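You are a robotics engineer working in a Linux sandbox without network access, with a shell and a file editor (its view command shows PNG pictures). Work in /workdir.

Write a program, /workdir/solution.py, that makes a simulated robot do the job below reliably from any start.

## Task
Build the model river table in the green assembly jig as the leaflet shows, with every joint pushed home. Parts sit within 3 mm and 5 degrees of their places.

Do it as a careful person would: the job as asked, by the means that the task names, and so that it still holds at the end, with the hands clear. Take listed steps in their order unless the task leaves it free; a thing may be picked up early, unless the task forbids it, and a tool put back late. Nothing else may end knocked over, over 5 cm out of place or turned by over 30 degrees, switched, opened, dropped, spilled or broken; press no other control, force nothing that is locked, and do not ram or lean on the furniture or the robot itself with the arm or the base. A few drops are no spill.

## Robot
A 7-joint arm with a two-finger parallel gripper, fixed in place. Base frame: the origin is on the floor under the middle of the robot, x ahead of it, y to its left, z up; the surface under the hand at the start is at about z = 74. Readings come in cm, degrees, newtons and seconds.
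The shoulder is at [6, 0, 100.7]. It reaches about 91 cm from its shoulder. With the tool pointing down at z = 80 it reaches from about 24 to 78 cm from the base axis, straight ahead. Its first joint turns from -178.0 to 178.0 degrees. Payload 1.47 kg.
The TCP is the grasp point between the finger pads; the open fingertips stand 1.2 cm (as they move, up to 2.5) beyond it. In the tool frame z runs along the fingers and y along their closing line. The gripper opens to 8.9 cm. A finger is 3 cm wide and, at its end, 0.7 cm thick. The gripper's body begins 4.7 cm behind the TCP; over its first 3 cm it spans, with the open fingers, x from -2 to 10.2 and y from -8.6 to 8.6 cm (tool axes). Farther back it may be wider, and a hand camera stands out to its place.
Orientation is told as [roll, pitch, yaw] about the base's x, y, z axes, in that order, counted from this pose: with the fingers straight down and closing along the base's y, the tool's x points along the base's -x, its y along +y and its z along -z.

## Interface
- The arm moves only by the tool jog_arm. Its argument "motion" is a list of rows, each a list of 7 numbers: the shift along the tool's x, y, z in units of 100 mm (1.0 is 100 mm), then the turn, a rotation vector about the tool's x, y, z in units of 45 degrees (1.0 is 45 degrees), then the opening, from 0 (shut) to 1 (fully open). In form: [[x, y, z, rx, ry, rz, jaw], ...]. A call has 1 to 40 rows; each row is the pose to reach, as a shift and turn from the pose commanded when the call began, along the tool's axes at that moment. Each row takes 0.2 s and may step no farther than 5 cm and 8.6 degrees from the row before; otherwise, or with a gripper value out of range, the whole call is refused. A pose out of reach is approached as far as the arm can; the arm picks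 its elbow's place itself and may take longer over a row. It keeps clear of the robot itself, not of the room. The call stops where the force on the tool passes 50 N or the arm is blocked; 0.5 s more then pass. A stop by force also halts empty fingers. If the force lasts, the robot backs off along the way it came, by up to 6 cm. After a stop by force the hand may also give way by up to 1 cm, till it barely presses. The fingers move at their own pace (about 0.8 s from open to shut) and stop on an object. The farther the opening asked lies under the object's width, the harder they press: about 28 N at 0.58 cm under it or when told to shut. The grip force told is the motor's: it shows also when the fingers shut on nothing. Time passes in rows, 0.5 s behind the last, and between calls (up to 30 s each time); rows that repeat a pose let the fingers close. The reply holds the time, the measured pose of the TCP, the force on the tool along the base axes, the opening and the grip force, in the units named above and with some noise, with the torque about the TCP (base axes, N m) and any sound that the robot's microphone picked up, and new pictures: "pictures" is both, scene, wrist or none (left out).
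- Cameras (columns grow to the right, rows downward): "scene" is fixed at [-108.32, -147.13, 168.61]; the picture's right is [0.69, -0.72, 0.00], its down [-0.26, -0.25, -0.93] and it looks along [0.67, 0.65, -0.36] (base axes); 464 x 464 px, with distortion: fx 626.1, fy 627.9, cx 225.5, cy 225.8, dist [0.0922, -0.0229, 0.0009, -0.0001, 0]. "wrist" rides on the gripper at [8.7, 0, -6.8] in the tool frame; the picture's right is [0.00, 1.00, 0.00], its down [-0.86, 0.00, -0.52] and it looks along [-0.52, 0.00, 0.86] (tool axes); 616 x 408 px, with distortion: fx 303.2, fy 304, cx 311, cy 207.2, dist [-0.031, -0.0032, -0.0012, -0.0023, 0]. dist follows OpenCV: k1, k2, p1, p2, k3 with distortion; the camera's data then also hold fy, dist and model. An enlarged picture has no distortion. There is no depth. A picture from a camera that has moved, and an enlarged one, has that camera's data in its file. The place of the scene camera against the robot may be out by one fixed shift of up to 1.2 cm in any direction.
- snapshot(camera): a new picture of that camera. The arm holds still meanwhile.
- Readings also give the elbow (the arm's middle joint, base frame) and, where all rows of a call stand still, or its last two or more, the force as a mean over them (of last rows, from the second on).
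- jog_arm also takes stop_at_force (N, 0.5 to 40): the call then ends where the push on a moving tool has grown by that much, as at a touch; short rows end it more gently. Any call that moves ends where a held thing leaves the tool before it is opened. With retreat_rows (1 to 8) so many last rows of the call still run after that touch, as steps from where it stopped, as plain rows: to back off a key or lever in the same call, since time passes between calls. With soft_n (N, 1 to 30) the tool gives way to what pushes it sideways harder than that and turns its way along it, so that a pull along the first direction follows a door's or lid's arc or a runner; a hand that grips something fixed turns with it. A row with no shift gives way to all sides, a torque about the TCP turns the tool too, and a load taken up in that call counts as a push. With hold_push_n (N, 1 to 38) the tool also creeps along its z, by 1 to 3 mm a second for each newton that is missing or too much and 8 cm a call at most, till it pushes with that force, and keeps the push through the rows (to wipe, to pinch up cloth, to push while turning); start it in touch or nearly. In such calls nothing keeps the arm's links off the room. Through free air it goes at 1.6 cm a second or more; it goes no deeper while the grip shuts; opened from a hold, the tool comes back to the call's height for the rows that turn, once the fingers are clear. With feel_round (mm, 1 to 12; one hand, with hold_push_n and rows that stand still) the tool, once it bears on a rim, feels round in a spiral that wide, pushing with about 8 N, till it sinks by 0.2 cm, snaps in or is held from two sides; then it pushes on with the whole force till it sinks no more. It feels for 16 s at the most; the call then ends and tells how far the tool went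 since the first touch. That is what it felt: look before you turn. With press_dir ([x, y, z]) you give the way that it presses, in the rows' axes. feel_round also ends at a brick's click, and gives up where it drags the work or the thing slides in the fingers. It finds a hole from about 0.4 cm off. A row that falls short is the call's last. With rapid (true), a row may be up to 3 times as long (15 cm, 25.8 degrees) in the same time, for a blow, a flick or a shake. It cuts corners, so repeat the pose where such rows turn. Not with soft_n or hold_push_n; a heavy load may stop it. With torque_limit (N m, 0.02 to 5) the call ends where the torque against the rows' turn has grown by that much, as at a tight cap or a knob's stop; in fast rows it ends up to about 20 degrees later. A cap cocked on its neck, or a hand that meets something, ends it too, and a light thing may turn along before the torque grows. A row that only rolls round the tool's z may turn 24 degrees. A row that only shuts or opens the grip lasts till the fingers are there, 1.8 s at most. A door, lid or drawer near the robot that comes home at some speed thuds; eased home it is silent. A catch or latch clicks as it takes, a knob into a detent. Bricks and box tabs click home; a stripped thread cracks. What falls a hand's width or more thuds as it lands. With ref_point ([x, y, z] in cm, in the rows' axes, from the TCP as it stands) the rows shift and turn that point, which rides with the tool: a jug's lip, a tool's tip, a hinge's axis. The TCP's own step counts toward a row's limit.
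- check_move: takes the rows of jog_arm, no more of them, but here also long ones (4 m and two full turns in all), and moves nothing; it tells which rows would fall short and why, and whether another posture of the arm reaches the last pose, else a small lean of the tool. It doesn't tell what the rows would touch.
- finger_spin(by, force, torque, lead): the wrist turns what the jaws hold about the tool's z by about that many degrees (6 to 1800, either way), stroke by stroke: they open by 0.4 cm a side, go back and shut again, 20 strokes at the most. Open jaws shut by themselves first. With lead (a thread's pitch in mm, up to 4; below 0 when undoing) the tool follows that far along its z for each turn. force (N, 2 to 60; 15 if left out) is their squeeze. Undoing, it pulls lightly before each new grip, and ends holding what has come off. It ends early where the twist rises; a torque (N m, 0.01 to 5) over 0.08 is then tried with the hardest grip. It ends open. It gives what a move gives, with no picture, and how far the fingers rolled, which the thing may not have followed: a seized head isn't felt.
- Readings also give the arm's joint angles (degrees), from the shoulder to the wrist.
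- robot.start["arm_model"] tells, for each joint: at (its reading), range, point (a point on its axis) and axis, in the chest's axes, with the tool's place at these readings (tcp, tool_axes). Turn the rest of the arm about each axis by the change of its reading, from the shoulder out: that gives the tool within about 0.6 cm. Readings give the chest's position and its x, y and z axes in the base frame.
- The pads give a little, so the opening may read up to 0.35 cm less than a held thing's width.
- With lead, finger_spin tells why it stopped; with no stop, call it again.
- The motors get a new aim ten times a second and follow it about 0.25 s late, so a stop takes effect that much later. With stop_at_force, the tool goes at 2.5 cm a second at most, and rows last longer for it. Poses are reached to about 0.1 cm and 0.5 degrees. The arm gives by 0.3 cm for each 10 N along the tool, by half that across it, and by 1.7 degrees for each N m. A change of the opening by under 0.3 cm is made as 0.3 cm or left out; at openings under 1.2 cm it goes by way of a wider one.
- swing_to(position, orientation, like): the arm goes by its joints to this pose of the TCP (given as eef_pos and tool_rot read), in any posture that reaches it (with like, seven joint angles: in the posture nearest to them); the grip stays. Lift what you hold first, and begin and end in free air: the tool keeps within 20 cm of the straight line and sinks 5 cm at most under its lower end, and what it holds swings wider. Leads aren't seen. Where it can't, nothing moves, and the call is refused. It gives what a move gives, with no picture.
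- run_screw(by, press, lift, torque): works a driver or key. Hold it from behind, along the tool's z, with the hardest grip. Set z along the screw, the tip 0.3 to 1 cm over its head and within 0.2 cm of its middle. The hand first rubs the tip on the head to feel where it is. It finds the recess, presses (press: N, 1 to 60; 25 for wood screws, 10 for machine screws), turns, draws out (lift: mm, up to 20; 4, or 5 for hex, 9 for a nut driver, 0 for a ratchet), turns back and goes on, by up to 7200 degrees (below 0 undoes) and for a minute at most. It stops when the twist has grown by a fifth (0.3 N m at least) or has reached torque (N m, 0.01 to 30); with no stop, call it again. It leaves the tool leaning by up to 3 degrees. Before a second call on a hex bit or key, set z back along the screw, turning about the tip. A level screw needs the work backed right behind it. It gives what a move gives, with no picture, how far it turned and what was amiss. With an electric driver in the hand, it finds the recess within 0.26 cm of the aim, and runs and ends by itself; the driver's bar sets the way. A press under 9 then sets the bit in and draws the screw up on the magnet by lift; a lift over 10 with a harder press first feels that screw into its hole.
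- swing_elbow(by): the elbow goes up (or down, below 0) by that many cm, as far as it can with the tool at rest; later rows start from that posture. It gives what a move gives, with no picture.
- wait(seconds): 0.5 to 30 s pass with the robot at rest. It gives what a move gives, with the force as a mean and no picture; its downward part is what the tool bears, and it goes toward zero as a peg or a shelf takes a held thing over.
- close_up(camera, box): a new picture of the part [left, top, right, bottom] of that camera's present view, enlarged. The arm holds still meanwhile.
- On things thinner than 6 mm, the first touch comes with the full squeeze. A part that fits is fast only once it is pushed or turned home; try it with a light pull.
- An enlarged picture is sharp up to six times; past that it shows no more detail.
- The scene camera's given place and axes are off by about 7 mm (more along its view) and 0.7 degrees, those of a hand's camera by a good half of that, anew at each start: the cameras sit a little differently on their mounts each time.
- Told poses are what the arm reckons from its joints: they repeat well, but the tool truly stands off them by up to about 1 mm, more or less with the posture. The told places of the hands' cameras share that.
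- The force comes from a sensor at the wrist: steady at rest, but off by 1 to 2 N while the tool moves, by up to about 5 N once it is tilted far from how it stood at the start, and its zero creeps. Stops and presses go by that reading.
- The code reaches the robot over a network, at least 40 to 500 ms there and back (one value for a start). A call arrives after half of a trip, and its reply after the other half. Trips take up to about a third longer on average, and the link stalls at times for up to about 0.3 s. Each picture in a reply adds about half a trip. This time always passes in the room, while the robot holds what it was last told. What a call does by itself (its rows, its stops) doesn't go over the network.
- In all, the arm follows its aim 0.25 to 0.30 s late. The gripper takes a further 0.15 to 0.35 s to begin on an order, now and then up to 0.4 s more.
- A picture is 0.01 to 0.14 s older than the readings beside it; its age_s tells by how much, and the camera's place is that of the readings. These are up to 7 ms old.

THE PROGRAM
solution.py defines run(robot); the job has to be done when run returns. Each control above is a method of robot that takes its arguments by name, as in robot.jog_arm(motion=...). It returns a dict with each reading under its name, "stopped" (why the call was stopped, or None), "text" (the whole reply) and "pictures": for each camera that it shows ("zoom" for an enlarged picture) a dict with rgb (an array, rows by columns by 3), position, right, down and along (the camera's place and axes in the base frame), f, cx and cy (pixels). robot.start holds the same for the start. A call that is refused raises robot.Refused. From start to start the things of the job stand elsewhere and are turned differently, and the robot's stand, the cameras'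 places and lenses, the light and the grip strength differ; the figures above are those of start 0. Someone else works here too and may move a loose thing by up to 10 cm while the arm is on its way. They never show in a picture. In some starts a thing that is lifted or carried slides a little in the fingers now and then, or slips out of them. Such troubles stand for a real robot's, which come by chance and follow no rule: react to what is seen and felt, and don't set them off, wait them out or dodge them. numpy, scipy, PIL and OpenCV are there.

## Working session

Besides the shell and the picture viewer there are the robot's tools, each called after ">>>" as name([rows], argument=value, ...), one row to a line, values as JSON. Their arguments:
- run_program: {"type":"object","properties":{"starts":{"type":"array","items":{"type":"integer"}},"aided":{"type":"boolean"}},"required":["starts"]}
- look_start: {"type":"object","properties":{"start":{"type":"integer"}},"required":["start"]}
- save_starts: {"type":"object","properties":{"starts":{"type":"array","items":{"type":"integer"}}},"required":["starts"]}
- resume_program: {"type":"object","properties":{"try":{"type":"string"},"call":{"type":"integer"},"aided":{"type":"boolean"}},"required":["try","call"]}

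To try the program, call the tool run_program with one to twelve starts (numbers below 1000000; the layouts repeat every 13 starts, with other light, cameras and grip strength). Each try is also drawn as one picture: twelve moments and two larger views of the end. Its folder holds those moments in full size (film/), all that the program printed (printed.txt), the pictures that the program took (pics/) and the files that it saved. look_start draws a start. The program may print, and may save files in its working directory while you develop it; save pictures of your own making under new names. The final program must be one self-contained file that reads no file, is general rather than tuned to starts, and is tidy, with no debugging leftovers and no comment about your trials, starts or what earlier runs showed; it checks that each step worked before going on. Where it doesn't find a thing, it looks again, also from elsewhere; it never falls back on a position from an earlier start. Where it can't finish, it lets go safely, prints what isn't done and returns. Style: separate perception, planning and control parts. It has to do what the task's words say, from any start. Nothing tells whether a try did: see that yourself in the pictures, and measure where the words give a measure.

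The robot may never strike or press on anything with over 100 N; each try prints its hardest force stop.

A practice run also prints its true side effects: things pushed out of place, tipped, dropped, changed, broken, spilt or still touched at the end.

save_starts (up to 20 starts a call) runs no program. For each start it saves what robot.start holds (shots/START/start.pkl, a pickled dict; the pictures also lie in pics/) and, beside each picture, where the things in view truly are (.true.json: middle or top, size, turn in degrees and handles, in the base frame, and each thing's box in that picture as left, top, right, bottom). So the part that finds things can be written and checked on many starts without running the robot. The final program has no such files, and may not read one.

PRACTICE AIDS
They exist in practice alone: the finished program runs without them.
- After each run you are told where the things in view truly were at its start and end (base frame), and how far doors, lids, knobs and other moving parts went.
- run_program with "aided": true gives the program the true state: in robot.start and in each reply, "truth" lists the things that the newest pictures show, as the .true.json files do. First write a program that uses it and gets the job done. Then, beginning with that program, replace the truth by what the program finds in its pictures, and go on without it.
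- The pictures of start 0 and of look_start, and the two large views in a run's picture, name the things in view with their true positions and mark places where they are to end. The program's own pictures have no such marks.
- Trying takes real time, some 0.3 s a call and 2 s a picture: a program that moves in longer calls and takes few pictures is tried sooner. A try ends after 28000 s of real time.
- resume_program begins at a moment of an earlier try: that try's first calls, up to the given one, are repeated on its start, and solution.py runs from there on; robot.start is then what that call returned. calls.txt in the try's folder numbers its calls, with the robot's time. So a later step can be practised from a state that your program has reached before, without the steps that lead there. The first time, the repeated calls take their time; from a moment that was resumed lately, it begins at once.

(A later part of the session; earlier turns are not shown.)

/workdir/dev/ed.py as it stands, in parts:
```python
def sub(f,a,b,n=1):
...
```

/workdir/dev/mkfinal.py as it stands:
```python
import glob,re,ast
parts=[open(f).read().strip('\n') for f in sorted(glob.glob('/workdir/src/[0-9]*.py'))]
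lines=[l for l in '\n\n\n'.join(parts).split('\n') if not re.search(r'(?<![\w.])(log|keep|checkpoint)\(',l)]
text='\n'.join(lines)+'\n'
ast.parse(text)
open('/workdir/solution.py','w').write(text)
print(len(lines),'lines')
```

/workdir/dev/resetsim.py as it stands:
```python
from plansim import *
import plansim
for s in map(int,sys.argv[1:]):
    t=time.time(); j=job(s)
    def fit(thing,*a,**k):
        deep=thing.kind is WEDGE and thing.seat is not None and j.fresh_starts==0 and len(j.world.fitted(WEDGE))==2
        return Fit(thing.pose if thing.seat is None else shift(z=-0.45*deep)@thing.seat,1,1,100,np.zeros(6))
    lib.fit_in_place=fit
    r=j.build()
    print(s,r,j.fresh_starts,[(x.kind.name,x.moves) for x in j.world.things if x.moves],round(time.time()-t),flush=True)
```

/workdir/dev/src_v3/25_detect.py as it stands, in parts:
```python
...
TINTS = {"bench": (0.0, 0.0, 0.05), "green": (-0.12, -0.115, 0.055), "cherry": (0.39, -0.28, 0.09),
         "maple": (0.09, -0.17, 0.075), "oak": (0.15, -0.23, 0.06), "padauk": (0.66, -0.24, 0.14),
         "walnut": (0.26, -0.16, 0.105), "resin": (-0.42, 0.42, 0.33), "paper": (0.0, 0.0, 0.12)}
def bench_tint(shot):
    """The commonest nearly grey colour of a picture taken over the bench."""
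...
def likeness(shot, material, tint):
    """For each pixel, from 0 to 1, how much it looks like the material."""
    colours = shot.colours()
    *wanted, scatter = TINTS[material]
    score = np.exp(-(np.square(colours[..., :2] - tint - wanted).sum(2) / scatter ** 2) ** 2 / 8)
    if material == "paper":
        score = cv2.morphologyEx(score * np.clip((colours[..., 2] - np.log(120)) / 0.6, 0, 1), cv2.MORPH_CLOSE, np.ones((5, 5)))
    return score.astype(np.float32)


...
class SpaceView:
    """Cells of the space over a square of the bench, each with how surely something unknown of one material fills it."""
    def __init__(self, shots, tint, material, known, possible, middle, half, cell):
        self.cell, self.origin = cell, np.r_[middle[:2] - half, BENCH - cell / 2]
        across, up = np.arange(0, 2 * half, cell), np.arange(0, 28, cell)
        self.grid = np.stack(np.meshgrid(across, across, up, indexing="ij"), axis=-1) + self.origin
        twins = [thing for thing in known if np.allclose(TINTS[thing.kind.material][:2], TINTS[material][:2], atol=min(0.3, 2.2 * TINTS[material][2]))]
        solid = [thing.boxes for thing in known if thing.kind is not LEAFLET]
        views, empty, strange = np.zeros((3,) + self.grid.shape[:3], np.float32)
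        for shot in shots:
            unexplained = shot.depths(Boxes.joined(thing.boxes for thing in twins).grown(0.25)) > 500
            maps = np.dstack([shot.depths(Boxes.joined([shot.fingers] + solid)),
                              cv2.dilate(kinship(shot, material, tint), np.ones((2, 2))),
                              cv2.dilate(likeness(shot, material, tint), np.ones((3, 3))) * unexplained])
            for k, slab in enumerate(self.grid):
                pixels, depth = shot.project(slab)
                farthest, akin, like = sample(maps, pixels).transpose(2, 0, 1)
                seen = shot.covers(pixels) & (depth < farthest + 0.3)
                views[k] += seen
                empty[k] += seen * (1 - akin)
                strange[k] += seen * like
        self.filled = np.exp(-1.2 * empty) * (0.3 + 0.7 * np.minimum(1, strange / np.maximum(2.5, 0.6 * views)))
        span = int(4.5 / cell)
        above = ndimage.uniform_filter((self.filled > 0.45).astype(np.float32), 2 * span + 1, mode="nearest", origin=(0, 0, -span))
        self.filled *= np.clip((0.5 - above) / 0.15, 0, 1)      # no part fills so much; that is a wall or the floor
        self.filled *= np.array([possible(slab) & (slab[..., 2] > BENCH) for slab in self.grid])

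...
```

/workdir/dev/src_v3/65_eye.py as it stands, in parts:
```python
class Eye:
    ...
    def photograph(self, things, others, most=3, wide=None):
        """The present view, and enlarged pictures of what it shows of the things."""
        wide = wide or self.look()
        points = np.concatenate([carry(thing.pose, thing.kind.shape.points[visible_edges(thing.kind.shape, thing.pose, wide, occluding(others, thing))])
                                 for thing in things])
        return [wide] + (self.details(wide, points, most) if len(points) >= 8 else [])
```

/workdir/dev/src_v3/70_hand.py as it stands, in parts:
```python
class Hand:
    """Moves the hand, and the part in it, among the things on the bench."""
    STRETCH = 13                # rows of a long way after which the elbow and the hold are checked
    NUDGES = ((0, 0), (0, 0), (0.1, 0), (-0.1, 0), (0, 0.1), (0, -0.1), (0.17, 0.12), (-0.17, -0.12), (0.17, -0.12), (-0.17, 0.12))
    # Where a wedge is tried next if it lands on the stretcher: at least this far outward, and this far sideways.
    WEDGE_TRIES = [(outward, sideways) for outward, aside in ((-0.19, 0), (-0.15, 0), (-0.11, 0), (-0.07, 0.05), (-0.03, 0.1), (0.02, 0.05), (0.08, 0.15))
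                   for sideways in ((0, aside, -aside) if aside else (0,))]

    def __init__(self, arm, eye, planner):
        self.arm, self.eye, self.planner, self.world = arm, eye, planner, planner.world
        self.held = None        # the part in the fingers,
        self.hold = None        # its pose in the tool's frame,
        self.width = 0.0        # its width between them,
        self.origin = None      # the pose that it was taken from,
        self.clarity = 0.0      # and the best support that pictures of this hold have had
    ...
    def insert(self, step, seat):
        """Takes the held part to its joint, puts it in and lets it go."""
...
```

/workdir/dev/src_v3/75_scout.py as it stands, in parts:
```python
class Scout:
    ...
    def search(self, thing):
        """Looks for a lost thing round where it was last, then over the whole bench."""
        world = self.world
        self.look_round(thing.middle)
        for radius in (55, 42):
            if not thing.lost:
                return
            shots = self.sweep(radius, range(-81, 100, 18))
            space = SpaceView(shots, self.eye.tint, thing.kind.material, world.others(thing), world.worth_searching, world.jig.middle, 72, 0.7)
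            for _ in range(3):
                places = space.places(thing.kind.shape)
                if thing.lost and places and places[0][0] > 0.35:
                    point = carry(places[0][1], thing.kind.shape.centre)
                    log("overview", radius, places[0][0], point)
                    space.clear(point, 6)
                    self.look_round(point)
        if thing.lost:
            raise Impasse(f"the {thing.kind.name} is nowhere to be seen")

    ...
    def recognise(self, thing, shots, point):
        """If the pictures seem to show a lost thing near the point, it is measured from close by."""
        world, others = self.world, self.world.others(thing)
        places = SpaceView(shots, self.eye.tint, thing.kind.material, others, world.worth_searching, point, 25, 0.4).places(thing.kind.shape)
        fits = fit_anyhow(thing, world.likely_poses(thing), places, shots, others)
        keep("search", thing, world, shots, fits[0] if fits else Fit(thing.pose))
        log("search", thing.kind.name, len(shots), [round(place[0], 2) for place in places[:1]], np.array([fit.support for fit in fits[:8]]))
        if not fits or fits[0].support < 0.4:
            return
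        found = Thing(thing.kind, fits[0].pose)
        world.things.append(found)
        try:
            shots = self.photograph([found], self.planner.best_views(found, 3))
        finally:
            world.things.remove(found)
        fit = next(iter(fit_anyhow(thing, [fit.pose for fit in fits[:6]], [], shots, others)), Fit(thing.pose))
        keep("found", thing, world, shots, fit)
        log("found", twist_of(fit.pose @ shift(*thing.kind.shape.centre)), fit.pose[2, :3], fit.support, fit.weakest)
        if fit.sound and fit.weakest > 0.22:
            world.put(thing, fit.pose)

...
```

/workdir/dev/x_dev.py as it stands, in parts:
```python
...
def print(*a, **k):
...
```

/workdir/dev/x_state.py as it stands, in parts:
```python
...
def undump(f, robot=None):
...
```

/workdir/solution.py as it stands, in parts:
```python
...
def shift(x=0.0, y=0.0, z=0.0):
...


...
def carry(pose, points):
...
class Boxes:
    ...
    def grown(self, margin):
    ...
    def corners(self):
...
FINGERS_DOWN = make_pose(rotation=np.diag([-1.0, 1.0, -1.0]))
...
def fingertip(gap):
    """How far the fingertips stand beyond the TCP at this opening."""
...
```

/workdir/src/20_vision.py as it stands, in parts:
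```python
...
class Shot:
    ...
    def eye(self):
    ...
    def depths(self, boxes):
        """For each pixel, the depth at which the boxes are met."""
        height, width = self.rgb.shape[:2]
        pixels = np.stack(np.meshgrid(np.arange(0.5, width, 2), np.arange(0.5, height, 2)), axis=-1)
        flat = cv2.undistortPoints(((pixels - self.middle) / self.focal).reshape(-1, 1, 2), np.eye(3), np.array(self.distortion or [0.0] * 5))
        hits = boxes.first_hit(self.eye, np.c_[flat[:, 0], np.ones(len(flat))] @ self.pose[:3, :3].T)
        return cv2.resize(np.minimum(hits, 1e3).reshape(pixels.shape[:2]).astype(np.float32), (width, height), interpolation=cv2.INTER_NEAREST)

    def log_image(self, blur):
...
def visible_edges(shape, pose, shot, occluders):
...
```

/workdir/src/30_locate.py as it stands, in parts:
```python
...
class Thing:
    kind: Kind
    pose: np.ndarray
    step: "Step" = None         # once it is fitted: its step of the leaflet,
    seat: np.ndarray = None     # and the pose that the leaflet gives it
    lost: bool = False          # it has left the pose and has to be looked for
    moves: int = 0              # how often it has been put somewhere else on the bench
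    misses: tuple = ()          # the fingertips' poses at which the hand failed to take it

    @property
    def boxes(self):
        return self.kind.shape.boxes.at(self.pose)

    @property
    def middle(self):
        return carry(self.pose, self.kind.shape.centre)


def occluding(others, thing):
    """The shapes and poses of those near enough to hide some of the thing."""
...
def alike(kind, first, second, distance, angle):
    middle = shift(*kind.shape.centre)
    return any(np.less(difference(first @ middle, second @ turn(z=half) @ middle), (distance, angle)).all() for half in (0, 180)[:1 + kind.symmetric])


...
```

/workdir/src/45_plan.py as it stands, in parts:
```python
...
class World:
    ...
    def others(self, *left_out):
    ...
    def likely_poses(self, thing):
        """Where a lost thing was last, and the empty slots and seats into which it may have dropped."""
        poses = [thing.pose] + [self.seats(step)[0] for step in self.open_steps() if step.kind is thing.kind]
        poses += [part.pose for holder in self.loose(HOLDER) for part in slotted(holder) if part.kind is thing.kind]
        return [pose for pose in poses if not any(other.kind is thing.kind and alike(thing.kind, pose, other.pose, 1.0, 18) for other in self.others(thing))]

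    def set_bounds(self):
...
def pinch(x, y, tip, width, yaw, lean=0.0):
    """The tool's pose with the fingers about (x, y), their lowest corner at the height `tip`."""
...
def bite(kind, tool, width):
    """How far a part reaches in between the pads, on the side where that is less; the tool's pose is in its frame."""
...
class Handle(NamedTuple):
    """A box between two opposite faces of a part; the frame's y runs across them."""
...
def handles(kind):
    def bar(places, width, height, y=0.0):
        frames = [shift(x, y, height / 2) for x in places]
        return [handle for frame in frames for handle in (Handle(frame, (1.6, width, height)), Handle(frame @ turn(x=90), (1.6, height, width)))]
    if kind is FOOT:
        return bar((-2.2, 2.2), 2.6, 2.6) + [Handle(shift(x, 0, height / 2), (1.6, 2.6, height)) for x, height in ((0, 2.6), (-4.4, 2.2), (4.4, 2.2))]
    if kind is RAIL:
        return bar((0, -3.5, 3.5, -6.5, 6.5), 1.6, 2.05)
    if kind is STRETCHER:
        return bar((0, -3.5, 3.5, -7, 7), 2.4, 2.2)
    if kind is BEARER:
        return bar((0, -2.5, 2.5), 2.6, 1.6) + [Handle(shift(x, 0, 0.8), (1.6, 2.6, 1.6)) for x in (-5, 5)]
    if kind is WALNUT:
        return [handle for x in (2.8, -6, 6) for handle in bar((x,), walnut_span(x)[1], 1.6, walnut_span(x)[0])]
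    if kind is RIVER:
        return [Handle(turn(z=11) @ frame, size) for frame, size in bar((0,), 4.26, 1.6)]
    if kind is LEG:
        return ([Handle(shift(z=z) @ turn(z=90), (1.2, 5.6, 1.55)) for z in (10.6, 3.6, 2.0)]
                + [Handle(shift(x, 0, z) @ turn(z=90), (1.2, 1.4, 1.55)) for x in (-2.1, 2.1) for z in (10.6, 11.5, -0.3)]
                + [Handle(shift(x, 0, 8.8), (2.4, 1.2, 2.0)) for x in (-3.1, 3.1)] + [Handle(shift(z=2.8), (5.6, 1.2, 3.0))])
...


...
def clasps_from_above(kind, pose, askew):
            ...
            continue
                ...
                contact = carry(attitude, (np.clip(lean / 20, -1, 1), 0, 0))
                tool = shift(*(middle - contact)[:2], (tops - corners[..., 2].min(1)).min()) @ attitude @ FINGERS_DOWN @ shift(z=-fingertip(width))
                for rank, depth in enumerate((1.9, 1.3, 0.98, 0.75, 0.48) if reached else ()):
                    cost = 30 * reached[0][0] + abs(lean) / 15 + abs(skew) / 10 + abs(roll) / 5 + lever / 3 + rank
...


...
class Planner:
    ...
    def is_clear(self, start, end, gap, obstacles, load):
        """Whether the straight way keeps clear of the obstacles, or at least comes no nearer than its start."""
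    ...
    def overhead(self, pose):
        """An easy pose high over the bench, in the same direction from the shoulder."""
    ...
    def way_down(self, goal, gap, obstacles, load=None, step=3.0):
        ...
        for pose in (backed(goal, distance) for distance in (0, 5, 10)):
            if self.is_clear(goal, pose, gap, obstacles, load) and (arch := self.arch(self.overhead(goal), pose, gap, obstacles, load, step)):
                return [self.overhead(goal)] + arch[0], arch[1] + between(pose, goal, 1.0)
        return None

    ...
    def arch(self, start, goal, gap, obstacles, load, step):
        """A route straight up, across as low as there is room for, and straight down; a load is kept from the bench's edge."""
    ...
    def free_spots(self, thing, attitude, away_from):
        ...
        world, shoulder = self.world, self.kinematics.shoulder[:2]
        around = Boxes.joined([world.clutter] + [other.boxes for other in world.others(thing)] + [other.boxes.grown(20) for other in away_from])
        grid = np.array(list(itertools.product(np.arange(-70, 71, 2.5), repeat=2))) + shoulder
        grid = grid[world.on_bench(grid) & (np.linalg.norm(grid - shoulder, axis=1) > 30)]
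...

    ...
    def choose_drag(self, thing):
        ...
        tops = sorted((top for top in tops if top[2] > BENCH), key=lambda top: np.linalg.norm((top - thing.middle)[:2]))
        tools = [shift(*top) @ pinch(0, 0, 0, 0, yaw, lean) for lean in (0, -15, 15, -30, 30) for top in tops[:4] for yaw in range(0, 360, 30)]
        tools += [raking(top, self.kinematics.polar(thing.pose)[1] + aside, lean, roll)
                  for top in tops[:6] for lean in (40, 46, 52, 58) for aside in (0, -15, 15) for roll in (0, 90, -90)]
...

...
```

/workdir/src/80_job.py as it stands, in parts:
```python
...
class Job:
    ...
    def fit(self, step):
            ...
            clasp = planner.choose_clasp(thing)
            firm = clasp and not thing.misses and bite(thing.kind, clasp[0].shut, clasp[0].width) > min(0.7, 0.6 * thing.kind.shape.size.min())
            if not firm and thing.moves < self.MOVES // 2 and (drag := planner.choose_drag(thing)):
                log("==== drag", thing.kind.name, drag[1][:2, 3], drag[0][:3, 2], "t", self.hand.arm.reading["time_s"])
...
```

```bash
cd /workdir; cat > /tmp/e4.py <<'E'
import sys; sys.path.insert(0,'dev')
from ed import sub, between
f='src/20_vision.py'
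sub(f,'''        flat = cv2.undistortPoints(((pixels - self.middle) / self.focal).reshape(-1, 1, 2), np.eye(3), np.array(self.distortion or [0.0] * 5))
''','''        bent = ((pixels - self.middle) / self.focal).reshape(-1, 1, 2)
        flat = cv2.undistortPoints(bent, np.eye(3), np.array(self.distortion or [0.0] * 5))
''')
sub(f,'''        return cv2.resize(np.minimum(hits, 1e3).reshape(pixels.shape[:2]).astype(np.float32), (width, height), interpolation=cv2.INTER_NEAREST)
''','''        coarse = np.minimum(hits, 1e3).reshape(pixels.shape[:2]).astype(np.float32)
        return cv2.resize(coarse, (width, height), interpolation=cv2.INTER_NEAREST)
''')
sub('src/25_detect.py','''        twins = [thing for thing in known if np.allclose(TINTS[thing.kind.material][:2], TINTS[material][:2], atol=min(0.3, 2.2 * TINTS[material][2]))]
''','''        *wanted, scatter = TINTS[material]
        twins = [thing for thing in known if np.allclose(TINTS[thing.kind.material][:2], wanted, atol=min(0.3, 2.2 * scatter))]
''')
sub('src/30_locate.py','''(distance, angle)).all() for half in''','''(distance, angle)).all()
               for half in''')
f='src/45_plan.py'
sub(f,'''        return [pose for pose in poses if not any(other.kind is thing.kind and alike(thing.kind, pose, other.pose, 1.0, 18) for other in self.others(thing))]
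''','''        fellows = [other for other in self.others(thing) if other.kind is thing.kind]
        return [pose for pose in poses if not any(alike(thing.kind, pose, other.pose, 1.0, 18) for other in fellows)]
''')
sub(f,'''for frame in frames for handle in (Handle(frame, (1.6''','''for frame in frames
                for handle in (Handle(frame, (1.6''')
sub(f,'''        return bar((-2.2, 2.2), 2.6, 2.6) + [Handle(shift(x, 0, height / 2), (1.6, 2.6, height)) for x, height in ((0, 2.6), (-4.4, 2.2), (4.4, 2.2))]
''','''        return (bar((-2.2, 2.2), 2.6, 2.6)
                + [Handle(shift(x, 0, height / 2), (1.6, 2.6, height)) for x, height in ((0, 2.6), (-4.4, 2.2), (4.4, 2.2))])
''')
sub(f,'''                tool = shift(*(middle - contact)[:2], (tops - corners[..., 2].min(1)).min()) @ attitude @ FINGERS_DOWN @ shift(z=-fingertip(width))
''','''                tips = shift(*(middle - contact)[:2], (tops - corners[..., 2].min(1)).min())
                tool = tips @ attitude @ FINGERS_DOWN @ shift(z=-fingertip(width))
''')
sub(f,'''            if self.is_clear(goal, pose, gap, obstacles, load) and (arch := self.arch(self.overhead(goal), pose, gap, obstacles, load, step)):
''','''            arch = self.is_clear(goal, pose, gap, obstacles, load) and self.arch(self.overhead(goal), pose, gap, obstacles, load, step)
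            if arch:
''')
sub(f,'''for other in world.others(thing)] + [other.boxes.grown(20)''','''for other in world.others(thing)]
                              + [other.boxes.grown(20)''')
sub(f,'''pinch(0, 0, 0, 0, yaw, lean) for lean in (0, -15''','''pinch(0, 0, 0, 0, yaw, lean)
                 for lean in (0, -15''')
sub('src/65_eye.py','''        points = np.concatenate([carry(thing.pose, thing.kind.shape.points[visible_edges(thing.kind.shape, thing.pose, wide, occluding(others, thing))])
                                 for thing in things])
''','''        visible = [visible_edges(thing.kind.shape, thing.pose, wide, occluding(others, thing)) for thing in things]
        points = np.concatenate([carry(thing.pose, thing.kind.shape.points[shown]) for thing, shown in zip(things, visible)])
''')
sub('src/70_hand.py','''[(outward, sideways) for outward, aside in''','''[(outward, sideways)
                   for outward, aside in''')
f='src/75_scout.py'
sub(f,'''world.others(thing), world.worth_searching, world.jig.middle''','''world.others(thing), world.worth_searching,
                              world.jig.middle''')
sub(f,'''        places = SpaceView(shots, self.eye.tint, thing.kind.material, others, world.worth_searching, point, 25, 0.4).places(thing.kind.shape)
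''','''        space = SpaceView(shots, self.eye.tint, thing.kind.material, others, world.worth_searching, point, 25, 0.4)
        places = space.places(thing.kind.shape)
''')
sub('src/80_job.py','''            firm = clasp and not thing.misses and bite(thing.kind, clasp[0].shut, clasp[0].width) > min(0.7, 0.6 * thing.kind.shape.size.min())
''','''            enough = min(0.7, 0.6 * thing.kind.shape.size.min())
            firm = clasp and not thing.misses and bite(thing.kind, clasp[0].shut, clasp[0].width) > enough
''')
E
python3 /tmp/e4.py; python3 dev/mkfinal.py; awk 'length>140' solution.py | wc -l; grep -n "open(\|pickle\|truth" solution.py; python3 -c "
import importlib.util,time
t=time.time()
s=importlib.util.spec_from_file_location('s','/workdir/solution.py'); m=importlib.util.module_from_spec(s); s.loader.exec_module(m); print(time.time()-t)"; cd dev; OMP_NUM_THREADS=1 timeout 100 python3 resetsim.py 3; cat > sv_t.py <<'E'
from lib import *
import glob
def log(*a): pass
f=sorted(glob.glob('/workdir/runs/043_start74/k*_search_*.pkl'))[0]
d=undump(f); th,w,sh=d['thing'],d['world'],d['shots']
sp=SpaceView(sh,bench_tint(sh[0]),th.kind.material,w.others(th),w.worth_searching,carry(d['pose'],th.kind.shape.centre),25,0.4)
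print(sp.places(th.kind.shape)[0][0], len(w.likely_poses(th)), alike(th.kind,th.pose,th.pose,1,18))
class E(Eye):
    def __init__(s): pass
    def details(s,w,p,m): return [len(p)]
print(E().photograph([Thing(th.kind,d['pose']),w.jig],w.others(th),wide=sh[0])[1:])
E
python3 sv_t.py
```

```text
2616 lines
0
3 True 3 [('walnut half', 1)] 17
0.9175641 2 True
[984]
Traceback (most recent call last):
  File "<string>", line 4, in <module>
    s=importlib.util.spec_from_file_location('s','/workdir/solution.py'); m=importlib.util.module_from_spec(s); s.loader.exec_module(m); print(time.time()-t)
                                                                                                                ~~~~~~~~~~~~~~~~~~~~^^^
  File "<frozen importlib._bootstrap_external>", line 1023, in exec_module
  File "<frozen importlib._bootstrap>", line 488, in _call_with_frames_removed
  File "/workdir/solution.py", line 801, in <module>
    @dataclass(eq=False)
     ~~~~~~~~~^^^^^^^^^^
    return _process_class(cls, init, repr, eq, order, unsafe_hash,
                          frozen, match_args, kw_only, slots,
                          weakref_slot)
    and _is_type(type, cls, dataclasses, dataclasses.KW_ONLY,
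        ~~~~~~~~^^^^^^^^^^^^^^^^^^^^^^^^^^^^^^^^^^^^^^^^^^^^^
                 _is_kw_only))):
                 ^^^^^^^^^^^^
    ns = sys.modules.get(cls.__module__).__dict__
         ^^^^^^^^^^^^^^^^^^^^^^^^^^^^^^^^^^^^^^^^
AttributeError: 'NoneType' object has no attribute '__dict__'. Did you mean: '__dir__'?
```

```bash
cd /workdir; sed -i 's/    step: "Step" = None         # once/    step: object = None         # once/' src/30_locate.py; python3 dev/mkfinal.py; python3 -c "
import importlib.util,time
t=time.time()
s=importlib.util.spec_from_file_location('s','/workdir/solution.py'); m=importlib.util.module_from_spec(s); s.loader.exec_module(m); print(time.time()-t)"; cp solution.py dev/final_v1.py; cp -r src dev/src_v4; tail -15 solution.py; df -h /workdir | tail -1
```

```text
2616 lines
0.6126117706298828
            if is_missing(fit) or not is_home(thing):
                world.loosen(thing)
                thing.lost = not fit.sound
                raise Trouble(f"the {thing.kind.name} is not in its seat")


def run(robot):
    job = Job(robot)
    finished = job.build()
    job.wind_up()
    if finished:
        heights = " and ".join(f"{misfit(wedge)[1]:+.2f}" for wedge in job.world.fitted(WEDGE))
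        print(f"The table is built. The wedges stand {heights} cm from their height in the leaflet.")
    else:
        print("Not done:", ", ".join(f"fitting a {step.kind.name}" for step in job.world.open_steps()) or "the last check")
/dev/vda        252G   49G   33G  60% /
```

>>> run_program(starts=[104,105,106,107,108,109,110,111,112,113,114,115])

```text
start 104: the program ran to its end; ended at 1888 s after 1103 calls; force stops 0; side effects: none; picture: runs/046_start104/film.png
truly, at the start (base frame, cm): table foot middle [35.2, -17.3, 75.3], turned 93.0 degrees; table leg middle [56.9, -20.1, 80.5], turned -76.0 degrees; tusk wedge middle [59.3, -30.1, 77.4], turned -76.0 degrees; top bearer middle [41.6, -30.7, 75.6], turned -89.0 degrees; walnut top half middle [47.2, 23.0, 74.8], turned 1.0 degrees; table foot middle [42.7, -24.8, 75.3], turned -90.0 degrees; table leg middle [58.1, -24.9, 80.5], turned -76.0 degrees; tusk wedge middle [60.4, -34.3, 77.4], turned -76.0 degrees; top bearer middle [34.9, -43.1, 75.6], turned -18.0 degrees; walnut top half middle [58.8, 43.8, 74.8], turned 1.0 degrees; foot rail middle [40.1, -0.2, 75.0], turned -87.0 degrees; slotted stretcher middle [34.3, 2.1, 75.1], turned -90.0 degrees; resin river middle [45.3, 33.2, 74.8], turned 2.0 degrees; slotted block middle [58.6, -27.3, 75.0], turned -76.0 degrees
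truly, at the end (base frame, cm): table foot middle [50.8, -6.3, 76.2], turned -90.0 degrees; table leg middle [50.9, 12.7, 81.9], turned 90.0 degrees; tusk wedge middle [50.9, -7.5, 82.2], turned 90.0 degrees; top bearer middle [50.9, -6.3, 87.6], turned 90.0 degrees; walnut top half middle [55.1, 3.2, 88.4], turned -90.0 degrees; table foot middle [50.9, 12.7, 76.2], turned 90.0 degrees; table leg middle [50.9, -6.3, 81.9], turned 90.0 degrees; tusk wedge middle [50.9, 13.9, 82.2], turned -90.0 degrees; top bearer middle [50.9, 12.7, 87.6], turned 90.0 degrees; walnut top half middle [46.6, 3.2, 88.4], turned 90.0 degrees; foot rail middle [50.9, 3.2, 76.4], turned 90.0 degrees; slotted stretcher middle [50.9, 3.2, 81.6], turned 90.0 degrees; resin river middle [50.8, 3.1, 88.4], turned 90.0 degrees
The table is built. The wedges stand -0.01 and -0.11 cm from their height in the leaflet.

start 105: the program ran to its end; ended at 2322 s after 1387 calls; force stops 0; side effects: none; picture: runs/046_start105/film.png
truly, at the start (base frame, cm): table foot middle [36.6, -21.2, 75.3], turned 90.0 degrees; table leg middle [60.1, -23.5, 80.5], turned -109.0 degrees; tusk wedge middle [56.8, -33.3, 77.4], turned -109.0 degrees; top bearer middle [46.5, -25.2, 75.6], turned -7.0 degrees; walnut top half middle [48.9, 20.1, 74.8], turned -2.0 degrees; table foot middle [33.4, -34.2, 75.3], turned 25.0 degrees; table leg middle [58.5, -28.2, 80.5], turned -109.0 degrees; tusk wedge middle [55.4, -37.4, 77.4], turned -109.0 degrees; top bearer middle [36.0, -50.2, 75.6], turned 85.0 degrees; walnut top half middle [48.7, 39.6, 74.8], turned -2.0 degrees; foot rail middle [39.4, 0.9, 75.0], turned -81.0 degrees; slotted stretcher middle [30.1, 1.0, 75.1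], turned -100.0 degrees; resin river middle [49.7, 30.3, 74.8], turned 1.0 degrees
truly, at the end (base frame, cm): table foot middle [50.9, -11.3, 76.2], turned -90.0 degrees; table leg middle [50.8, 7.7, 81.9], turned -90.0 degrees; tusk wedge middle [50.9, -12.5, 82.2], turned 90.0 degrees; top bearer middle [50.9, -11.3, 87.6], turned 90.0 degrees; walnut top half middle [55.1, -1.8, 88.4], turned -90.0 degrees; table foot middle [50.8, 7.7, 76.2], turned 90.0 degrees; table leg middle [50.9, -11.3, 81.9], turned -90.0 degrees; top bearer middle [50.8, 7.7, 87.6], turned 91.0 degrees; walnut top half middle [46.5, -1.8, 88.4], turned 90.0 degrees; foot rail middle [50.8, -1.8, 76.4], turned -90.0 degrees; slotted stretcher middle [50.9, -1.8, 81.6], turned -90.0 degrees; resin river middle [50.8, -1.9, 88.4], turned -90.0 degrees
Setback: the fingers missed the walnut half.
Setback: the river slipped out of the fingers.
The table is built. The wedges stand -0.07 and -0.05 cm from their height in the leaflet.

start 106: the program ran to its end; ended at 1488 s after 1122 calls; force stops 0; side effects: none; picture: runs/046_start106/film.png
truly, at the start (base frame, cm): table foot middle [62.1, 23.6, 75.3], turned -55.0 degrees; table leg middle [67.2, 17.9, 80.5], turned -46.0 degrees; tusk wedge middle [74.3, 10.5, 77.4], turned -46.0 degrees; top bearer middle [71.6, 1.2, 75.6], turned -139.0 degrees; walnut top half middle [29.6, 47.8, 74.8], turned 49.0 degrees; table foot middle [56.2, 13.5, 75.3], turned -117.0 degrees; table leg middle [70.7, 14.3, 80.5], turned -46.0 degrees; tusk wedge middle [77.4, 7.4, 77.4], turned -46.0 degrees; top bearer middle [60.7, -2.1, 75.6], turned 20.0 degrees; walnut top half middle [19.2, 67.7, 74.8], turned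 51.0 degrees; foot rail middle [40.2, 30.8, 75.0], turned 130.0 degrees; slotted stretcher middle [34.5, 21.5, 75.1], turned -43.0 degrees; resin river middle [26.2, 60.4, 74.8], turned 45.0 degrees; leaflet middle [70.8, 50.9, 87.3], turned -52.0 degrees; slotted block middle [72.4, 12.5, 75.0], turned -46.0 degrees
truly, at the end (base frame, cm): table foot middle [41.1, 44.9, 76.2], turned -45.0 degrees; table leg middle [41.1, 45.0, 81.9], turned 135.0 degrees; tusk wedge middle [55.3, 30.6, 82.4], turned 135.0 degrees; top bearer middle [41.1, 44.9, 87.6], turned -45.0 degrees; walnut top half middle [50.8, 41.2, 88.4], turned -45.0 degrees; table foot middle [54.5, 31.4, 76.2], turned -45.0 degrees; table leg middle [54.6, 31.5, 81.9], turned 135.0 degrees; tusk wedge middle [40.3, 45.8, 82.1], turned -45.0 degrees; top bearer middle [54.5, 31.4, 87.6], turned 135.0 degrees; walnut top half middle [44.8, 35.1, 88.4], turned 135.0 degrees; foot rail middle [47.8, 38.2, 76.4], turned 135.0 degrees; slotted stretcher middle [47.8, 38.2, 81.6], turned -45.0 degrees; resin river middle [47.9, 38.1, 88.4], turned -45.0 degrees
The table is built. The wedges stand +0.09 and -0.13 cm from their height in the leaflet.

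start 107: the program ran to its end; ended at 2579 s after 1795 calls; force stops 0; side effects: none; picture: runs/046_start107/film.png
truly, at the start (base frame, cm): table foot middle [59.3, 19.5, 75.3], turned -41.0 degrees; table leg middle [67.5, 18.6, 80.5], turned -42.0 degrees; tusk wedge middle [75.2, 11.7, 77.4], turned -42.0 degrees; top bearer middle [70.7, -1.4, 75.6], turned 32.0 degrees; walnut top half middle [33.5, 41.2, 74.8], turned -135.0 degrees; table foot middle [31.4, 17.8, 75.3], turned 83.0 degrees; table leg middle [71.2, 15.2, 80.5], turned -42.0 degrees; tusk wedge middle [78.5, 8.8, 77.4], turned -42.0 degrees; top bearer middle [85.3, 1.2, 75.6], turned 125.0 degrees; walnut top half middle [19.0, 60.7, 74.8], turned 46.0 degrees; foot rail middle [43.6, 20.0, 75.0], turned 135.0 degrees; slotted stretcher middle [47.0, 4.0, 75.1], turned 146.0 degrees; resin river middle [27.0, 52.4, 74.8], turned 49.0 degrees
truly, at the end (base frame, cm): table foot middle [41.0, 37.8, 76.2], turned 135.0 degrees; table leg middle [41.0, 37.8, 81.9], turned 135.0 degrees; tusk wedge middle [40.2, 38.6, 82.1], turned -45.0 degrees; top bearer middle [54.5, 24.3, 87.6], turned 135.0 degrees; walnut top half middle [50.8, 34.0, 88.4], turned -45.0 degrees; table foot middle [54.5, 24.4, 76.2], turned 135.0 degrees; table leg middle [54.5, 24.3, 81.9], turned 135.0 degrees; tusk wedge middle [55.3, 23.5, 82.4], turned 135.0 degrees; top bearer middle [41.1, 37.8, 87.6], turned -45.0 degrees; walnut top half middle [44.8, 28.0, 88.4], turned 135.0 degrees; foot rail middle [47.8, 31.1, 76.4], turned 135.0 degrees; slotted stretcher middle [47.7, 31.1, 81.6], turned 135.0 degrees; resin river middle [47.9, 31.0, 88.4], turned -45.0 degrees
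Setback: the walnut half slipped out of the fingers.
The table is built. The wedges stand +0.07 and -0.16 cm from their height in the leaflet.

start 108: the program ran to its end; ended at 2215 s after 1672 calls; force stops 0; side effects: none; picture: runs/046_start108/film.png
truly, at the start (base frame, cm): table foot middle [56.3, 17.3, 75.3], turned -58.0 degrees; table leg middle [66.7, 26.0, 80.5], turned -43.0 degrees; tusk wedge middle [74.2, 19.0, 77.4], turned -43.0 degrees; top bearer middle [60.3, 40.5, 75.6], turned -126.0 degrees; walnut top half middle [30.3, 55.2, 74.8], turned 46.0 degrees; table foot middle [62.9, 10.7, 75.3], turned -17.0 degrees; table leg middle [70.3, 22.6, 80.5], turned -43.0 degrees; tusk wedge middle [77.4, 16.0, 77.4], turned -43.0 degrees; top bearer middle [82.7, 4.8, 75.6], turned -174.0 degrees; walnut top half middle [27.2, 81.4, 74.8], turned -128.0 degrees; foot rail middle [35.4, 28.0, 75.0], turned -47.0 degrees; slotted stretcher middle [31.9, 25.3, 75.1], turned -44.0 degrees; resin river middle [21.7, 60.3, 74.8], turned 43.0 degrees; slotted block middle [72.2, 20.9, 75.0], turned -43.0 degrees
truly, at the end (base frame, cm): table foot middle [54.6, 31.5, 76.2], turned -45.0 degrees; table leg middle [41.1, 45.0, 81.9], turned 135.0 degrees; tusk wedge middle [55.4, 30.7, 82.2], turned 135.0 degrees; top bearer middle [54.6, 31.5, 87.6], turned -45.0 degrees; walnut top half middle [50.8, 41.2, 88.4], turned -45.0 degrees; table foot middle [41.1, 45.0, 76.2], turned 135.0 degrees; table leg middle [54.6, 31.5, 81.9], turned 135.0 degrees; top bearer middle [41.1, 45.0, 87.6], turned -45.0 degrees; walnut top half middle [44.8, 35.2, 88.4], turned 135.0 degrees; foot rail middle [47.9, 38.2, 76.4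], turned -45.0 degrees; slotted stretcher middle [47.9, 38.2, 81.6], turned -45.0 degrees; resin river middle [47.9, 38.2, 88.4], turned 135.0 degrees
Setback: the wedge does not go into its joint.
The table is built. The wedges stand +0.01 and +0.08 cm from their height in the leaflet.

start 109: the program ran to its end; ended at 2331 s after 1533 calls; force stops 0; side effects: none; picture: runs/046_start109/film.png
truly, at the start (base frame, cm): table foot middle [53.7, 10.9, 75.3], turned -124.0 degrees; table leg middle [69.2, 27.2, 80.5], turned -46.0 degrees; tusk wedge middle [76.4, 19.8, 77.4], turned -46.0 degrees; top bearer middle [60.6, 14.1, 75.6], turned 44.0 degrees; walnut top half middle [29.1, 44.6, 74.8], turned 47.0 degrees; table foot middle [84.8, 34.9, 75.3], turned -123.0 degrees; table leg middle [72.7, 23.6, 80.5], turned -46.0 degrees; tusk wedge middle [79.4, 16.7, 77.4], turned -46.0 degrees; top bearer middle [62.9, -0.4, 75.6], turned -119.0 degrees; walnut top half middle [20.7, 70.8, 74.8], turned -141.0 degrees; foot rail middle [42.9, 28.6, 75.0], turned -42.0 degrees; slotted stretcher middle [34.5, 23.0, 75.1], turned 147.0 degrees; resin river middle [30.2, 63.7, 74.8], turned 43.0 degrees
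truly, at the end (base frame, cm): table foot middle [54.6, 31.5, 76.2], turned -45.0 degrees; table leg middle [41.1, 44.9, 81.9], turned 135.0 degrees; tusk wedge middle [55.4, 30.7, 82.4], turned 135.0 degrees; top bearer middle [54.6, 31.5, 87.6], turned 135.0 degrees; walnut top half middle [50.8, 41.3, 88.4], turned -45.0 degrees; table foot middle [41.0, 44.9, 76.2], turned -45.0 degrees; table leg middle [54.6, 31.5, 81.9], turned -45.0 degrees; top bearer middle [41.1, 44.9, 87.6], turned -45.0 degrees; walnut top half middle [44.8, 35.2, 88.4], turned 135.0 degrees; foot rail middle [47.8, 38.2, 76.4], turned 135.0 degrees; slotted stretcher middle [47.8, 38.2, 81.6], turned 135.0 degrees; resin river middle [47.9, 38.2, 88.4], turned -45.0 degrees
Setback: the leg slipped out of the fingers.
The table is built. The wedges stand +0.08 and -0.22 cm from their height in the leaflet.

start 110: the program ran to its end; ended at 2481 s after 1587 calls; force stops 0; side effects: none; picture: runs/046_start110/film.png
truly, at the start (base frame, cm): table foot middle [44.8, 23.1, 75.3], turned -61.0 degrees; table leg middle [62.3, 29.4, 80.5], turned -36.0 degrees; tusk wedge middle [70.7, 23.4, 77.4], turned -36.0 degrees; top bearer middle [49.2, 5.6, 75.6], turned -35.0 degrees; walnut top half middle [18.2, 48.5, 74.8], turned 43.0 degrees; table foot middle [52.5, 21.7, 75.3], turned -41.0 degrees; table leg middle [66.4, 26.5, 80.5], turned -36.0 degrees; tusk wedge middle [74.2, 20.9, 77.4], turned -36.0 degrees; top bearer middle [56.9, 0.5, 75.6], turned 125.0 degrees; walnut top half middle [5.5, 66.6, 74.8], turned 43.0 degrees; foot rail middle [30.2, 32.6, 75.0], turned -38.0 degrees; slotted stretcher middle [29.4, 22.3, 75.1], turned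 143.0 degrees; resin river middle [10.2, 58.1, 74.8], turned 45.0 degrees; slotted block middle [68.4, 25.1, 75.0], turned -36.0 degrees
truly, at the end (base frame, cm): table foot middle [43.9, 35.0, 76.2], turned -45.0 degrees; table leg middle [30.5, 48.5, 81.9], turned 135.0 degrees; tusk wedge middle [44.8, 34.2, 82.3], turned 135.0 degrees; top bearer middle [43.9, 35.0, 87.6], turned 135.0 degrees; walnut top half middle [40.2, 44.8, 88.4], turned -45.0 degrees; table foot middle [30.4, 48.4, 76.2], turned 135.0 degrees; table leg middle [43.9, 35.0, 81.9], turned 135.0 degrees; tusk wedge middle [29.7, 49.3, 82.2], turned -45.0 degrees; top bearer middle [30.5, 48.4, 87.6], turned -45.0 degrees; walnut top half middle [34.2, 38.7, 88.4], turned 135.0 degrees; foot rail middle [37.2, 41.7, 76.4], turned 135.0 degrees; slotted stretcher middle [37.2, 41.7, 81.6], turned -45.0 degrees; resin river middle [37.2, 41.7, 88.4], turned 135.0 degrees
Setback: the wedge does not go into its joint.
The table is built. The wedges stand -0.03 and -0.10 cm from their height in the leaflet.

start 111: the program ran to its end; ended at 2395 s after 1421 calls; force stops 0; side effects: none; picture: runs/046_start111/film.png
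truly, at the start (base frame, cm): table foot middle [47.2, -27.0, 75.3], turned -14.0 degrees; table leg middle [59.9, -28.5, 80.5], turned -90.0 degrees; tusk wedge middle [59.9, -38.8, 77.4], turned -90.0 degrees; top bearer middle [47.3, -53.8, 75.6], turned 86.0 degrees; walnut top half middle [46.9, 13.1, 74.8], turned 176.0 degrees; table foot middle [43.7, -38.8, 75.3], turned 94.0 degrees; table leg middle [59.9, -33.5, 80.5], turned -90.0 degrees; tusk wedge middle [59.9, -43.2, 77.4], turned -90.0 degrees; top bearer middle [42.2, -45.9, 75.6], turned -80.0 degrees; walnut top half middle [49.0, 33.6, 74.8], turned 5.0 degrees; foot rail middle [39.7, -9.0, 75.0], turned -89.0 degrees; slotted stretcher middle [30.3, -16.6, 75.1], turned 95.0 degrees; resin river middle [45.7, 23.1, 74.8], turned -6.0 degrees; leaflet middle [77.8, 2.9, 87.3], turned -90.0 degrees
truly, at the end (base frame, cm): table foot middle [50.8, -16.3, 76.2], turned 90.0 degrees; table leg middle [50.8, 2.8, 81.9], turned 90.0 degrees; tusk wedge middle [50.9, -17.4, 82.2], turned 90.0 degrees; top bearer middle [50.8, 2.8, 87.6], turned 90.0 degrees; walnut top half middle [55.1, -6.7, 88.4], turned -90.0 degrees; table foot middle [50.8, 2.8, 76.2], turned -90.0 degrees; table leg middle [50.9, -16.3, 81.9], turned 90.0 degrees; tusk wedge middle [50.8, 3.9, 82.2], turned -90.0 degrees; top bearer middle [50.9, -16.2, 87.6], turned 90.0 degrees; walnut top half middle [46.6, -6.7, 88.4], turned 90.0 degrees; foot rail middle [50.8, -6.8, 76.4], turned -90.0 degrees; slotted stretcher middle [50.8, -6.7, 81.6], turned 90.0 degrees; resin river middle [50.8, -6.8, 88.4], turned -90.0 degrees
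truly, parts that move: brown mailer left inner wall turns from 90 (shut) to 0 (open) degrees: 0 at the start, 0 to 0 on the way, 0 at the end
Setback: the bearer slipped out of the fingers.
The table is built. The wedges stand -0.02 and -0.11 cm from their height in the leaflet.

start 112: the program ran to its end; ended at 1752 s after 1193 calls; force stops 0; side effects: none; picture: runs/046_start112/film.png
truly, at the start (base frame, cm): table foot middle [68.3, 11.7, 75.3], turned -31.0 degrees; table leg middle [57.1, 39.5, 80.5], turned -47.0 degrees; tusk wedge middle [64.2, 32.0, 77.4], turned -47.0 degrees; top bearer middle [41.0, 13.2, 75.6], turned -47.0 degrees; walnut top half middle [13.0, 61.8, 74.8], turned 45.0 degrees; table foot middle [44.9, 33.4, 75.3], turned -15.0 degrees; table leg middle [60.5, 35.9, 80.5], turned -47.0 degrees; tusk wedge middle [67.2, 28.8, 77.4], turned -47.0 degrees; top bearer middle [57.6, 14.7, 75.6], turned 151.0 degrees; walnut top half middle [-1.0, 74.8, 74.8], turned 51.0 degrees; foot rail middle [24.1, 34.5, 75.0], turned 139.0 degrees; slotted stretcher middle [21.0, 29.3, 75.1], turned -44.0 degrees; resin river middle [7.4, 68.5, 74.8], turned 47.0 degrees; slotted block middle [62.3, 34.0, 75.0], turned -47.0 degrees; leaflet middle [46.9, 67.8, 87.3], turned -43.0 degrees
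truly, at the end (base frame, cm): table foot middle [23.4, 55.6, 76.2], turned 135.0 degrees; table leg middle [23.4, 55.5, 81.9], turned -45.0 degrees; top bearer middle [36.8, 42.0, 87.6], turned 135.0 degrees; walnut top half middle [33.1, 51.7, 88.4], turned -45.0 degrees; table foot middle [36.9, 42.1, 76.2], turned -45.0 degrees; table leg middle [36.9, 42.1, 81.9], turned -45.0 degrees; tusk wedge middle [22.6, 56.4, 82.2], turned -45.0 degrees; top bearer middle [23.4, 55.5, 87.6], turned -45.0 degrees; walnut top half middle [27.1, 45.8, 88.4], turned 135.0 degrees; foot rail middle [30.2, 48.8, 76.4], turned -45.0 degrees; slotted stretcher middle [30.1, 48.8, 81.6], turned 135.0 degrees; resin river middle [30.1, 48.8, 88.4], turned -45.0 degrees
Setback: the fingers missed the foot.
The table is built. The wedges stand +0.07 and -0.08 cm from their height in the leaflet.

start 113: the program ran to its end; ended at 2863 s after 1682 calls; force stops 0; side effects: none; picture: runs/046_start113/film.png
truly, at the start (base frame, cm): table foot middle [48.3, -16.4, 75.3], turned 81.0 degrees; table leg middle [59.6, -23.2, 80.5], turned -90.0 degrees; tusk wedge middle [59.7, -33.5, 77.4], turned -90.0 degrees; top bearer middle [41.1, -23.5, 75.6], turned -96.0 degrees; walnut top half middle [48.3, 25.2, 74.8], turned 0.0 degrees; table foot middle [63.3, 1.5, 75.3], turned 35.0 degrees; table leg middle [59.7, -28.2, 80.5], turned -90.0 degrees; tusk wedge middle [59.7, -37.9, 77.4], turned -90.0 degrees; top bearer middle [32.4, -40.7, 75.6], turned 151.0 degrees; walnut top half middle [50.0, 46.9, 74.8], turned 0.0 degrees; foot rail middle [40.8, 6.8, 75.0], turned -97.0 degrees; slotted stretcher middle [33.5, 3.7, 75.1], turned -97.0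 degrees; resin river middle [50.7, 34.2, 74.8], turned 5.0 degrees
truly, at the end (base frame, cm): table foot middle [50.8, -6.3, 76.2], turned 90.0 degrees; table leg middle [50.9, 12.7, 81.9], turned 90.0 degrees; top bearer middle [50.9, -6.3, 87.6], turned -90.0 degrees; walnut top half middle [55.1, 3.2, 88.4], turned -90.0 degrees; table foot middle [50.8, 12.8, 76.2], turned 90.0 degrees; table leg middle [50.9, -6.3, 81.9], turned 90.0 degrees; tusk wedge middle [50.9, 13.9, 82.2], turned -90.0 degrees; top bearer middle [50.8, 12.7, 87.6], turned -90.0 degrees; walnut top half middle [46.6, 3.2, 88.4], turned 90.0 degrees; foot rail middle [50.9, 3.2, 76.4], turned 90.0 degrees; slotted stretcher middle [50.9, 3.2, 81.6], turned 90.0 degrees; resin river middle [50.8, 3.2, 88.4], turned 90.0 degrees
Setback: the wedge does not go into its joint.
The table is built. The wedges stand +0.03 and -0.05 cm from their height in the leaflet.

start 114: the program ran to its end; ended at 1574 s after 1173 calls; force stops 0; side effects: none; picture: runs/046_start114/film.png
truly, at the start (base frame, cm): table foot middle [51.4, 16.3, 75.3], turned 153.0 degrees; table leg middle [63.0, 17.6, 80.5], turned -45.0 degrees; tusk wedge middle [70.4, 10.4, 77.4], turned -45.0 degrees; top bearer middle [83.8, 3.5, 75.6], turned 120.0 degrees; walnut top half middle [28.5, 44.7, 74.8], turned 47.0 degrees; table foot middle [59.4, -3.3, 75.3], turned -27.0 degrees; table leg middle [66.6, 14.1, 80.5], turned -45.0 degrees; tusk wedge middle [73.5, 7.3, 77.4], turned -45.0 degrees; top bearer middle [86.4, 24.6, 75.6], turned 47.0 degrees; walnut top half middle [12.3, 65.4, 74.8], turned -133.0 degrees; foot rail middle [35.5, 26.3, 75.0], turned -45.0 degrees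; slotted stretcher middle [37.3, 13.9, 75.1], turned -57.0 degrees; resin river middle [26.0, 59.4, 74.8], turned 38.0 degrees
truly, at the end (base frame, cm): table foot middle [51.0, 27.9, 76.2], turned -45.0 degrees; table leg middle [37.5, 41.4, 81.9], turned 135.0 degrees; tusk wedge middle [51.8, 27.1, 82.2], turned 135.0 degrees; top bearer middle [51.0, 27.9, 87.6], turned -45.0 degrees; walnut top half middle [47.2, 37.7, 88.4], turned -45.0 degrees; table foot middle [37.6, 41.4, 76.2], turned 135.0 degrees; table leg middle [51.0, 27.9, 81.9], turned 135.0 degrees; tusk wedge middle [36.7, 42.2, 82.3], turned -45.0 degrees; top bearer middle [37.5, 41.4, 87.6], turned 135.0 degrees; walnut top half middle [41.3, 31.7, 88.4], turned 135.0 degrees; foot rail middle [44.3, 34.7, 76.4], turned -45.0 degrees; slotted stretcher middle [44.2, 34.6, 81.6], turned -45.0 degrees; resin river middle [44.3, 34.7, 88.4], turned 135.0 degrees
The table is built. The wedges stand -0.01 and +0.06 cm from their height in the leaflet.

start 115: the program ran to its end; ended at 2117 s after 1555 calls; force stops 0; side effects: none; picture: runs/046_start115/film.png
truly, at the start (base frame, cm): table foot middle [36.2, -40.1, 75.3], turned 88.0 degrees; table leg middle [57.3, -19.8, 80.5], turned -90.0 degrees; tusk wedge middle [57.3, -30.1, 77.4], turned -90.0 degrees; top bearer middle [42.6, -23.8, 75.6], turned 124.0 degrees; walnut top half middle [48.3, 25.2, 74.8], turned 0.0 degrees; table foot middle [28.5, -23.2, 75.3], turned 173.0 degrees; table leg middle [57.3, -24.8, 80.5], turned -90.0 degrees; tusk wedge middle [57.3, -34.5, 77.4], turned -90.0 degrees; top bearer middle [49.4, -45.1, 75.6], turned -135.0 degrees; walnut top half middle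 [48.3, 43.2, 74.8], turned 0.0 degrees; foot rail middle [36.3, 3.0, 75.0], turned -67.0 degrees; slotted stretcher middle [27.1, 13.6, 75.1], turned 96.0 degrees; resin river middle [48.3, 34.7, 74.8], turned 0.0 degrees; slotted block middle [57.3, -27.3, 75.0], turned -90.0 degrees; wax tin middle [41.8, -63.8, 74.9], turned -100.0 degrees
truly, at the end (base frame, cm): table foot middle [50.8, 12.8, 76.2], turned -90.0 degrees; table leg middle [50.8, 12.8, 81.9], turned 90.0 degrees; tusk wedge middle [50.8, 13.9, 82.1], turned -90.0 degrees; top bearer middle [50.8, -6.3, 87.6], turned -90.0 degrees; walnut top half middle [55.1, 3.3, 88.4], turned -90.0 degrees; table foot middle [50.8, -6.3, 76.2], turned -90.0 degrees; table leg middle [50.9, -6.3, 81.9], turned 90.0 degrees; top bearer middle [50.8, 12.7, 87.6], turned -90.0 degrees; walnut top half middle [46.5, 3.2, 88.4], turned 90.0 degrees; foot rail middle [50.9, 3.2, 76.4], turned 90.0 degrees; slotted stretcher middle [50.9, 3.2, 81.6], turned -90.0 degrees; resin river middle [50.9, 3.2, 88.4], turned 90.0 degrees
The table is built. The wedges stand +0.03 and -0.15 cm from their height in the leaflet.
```

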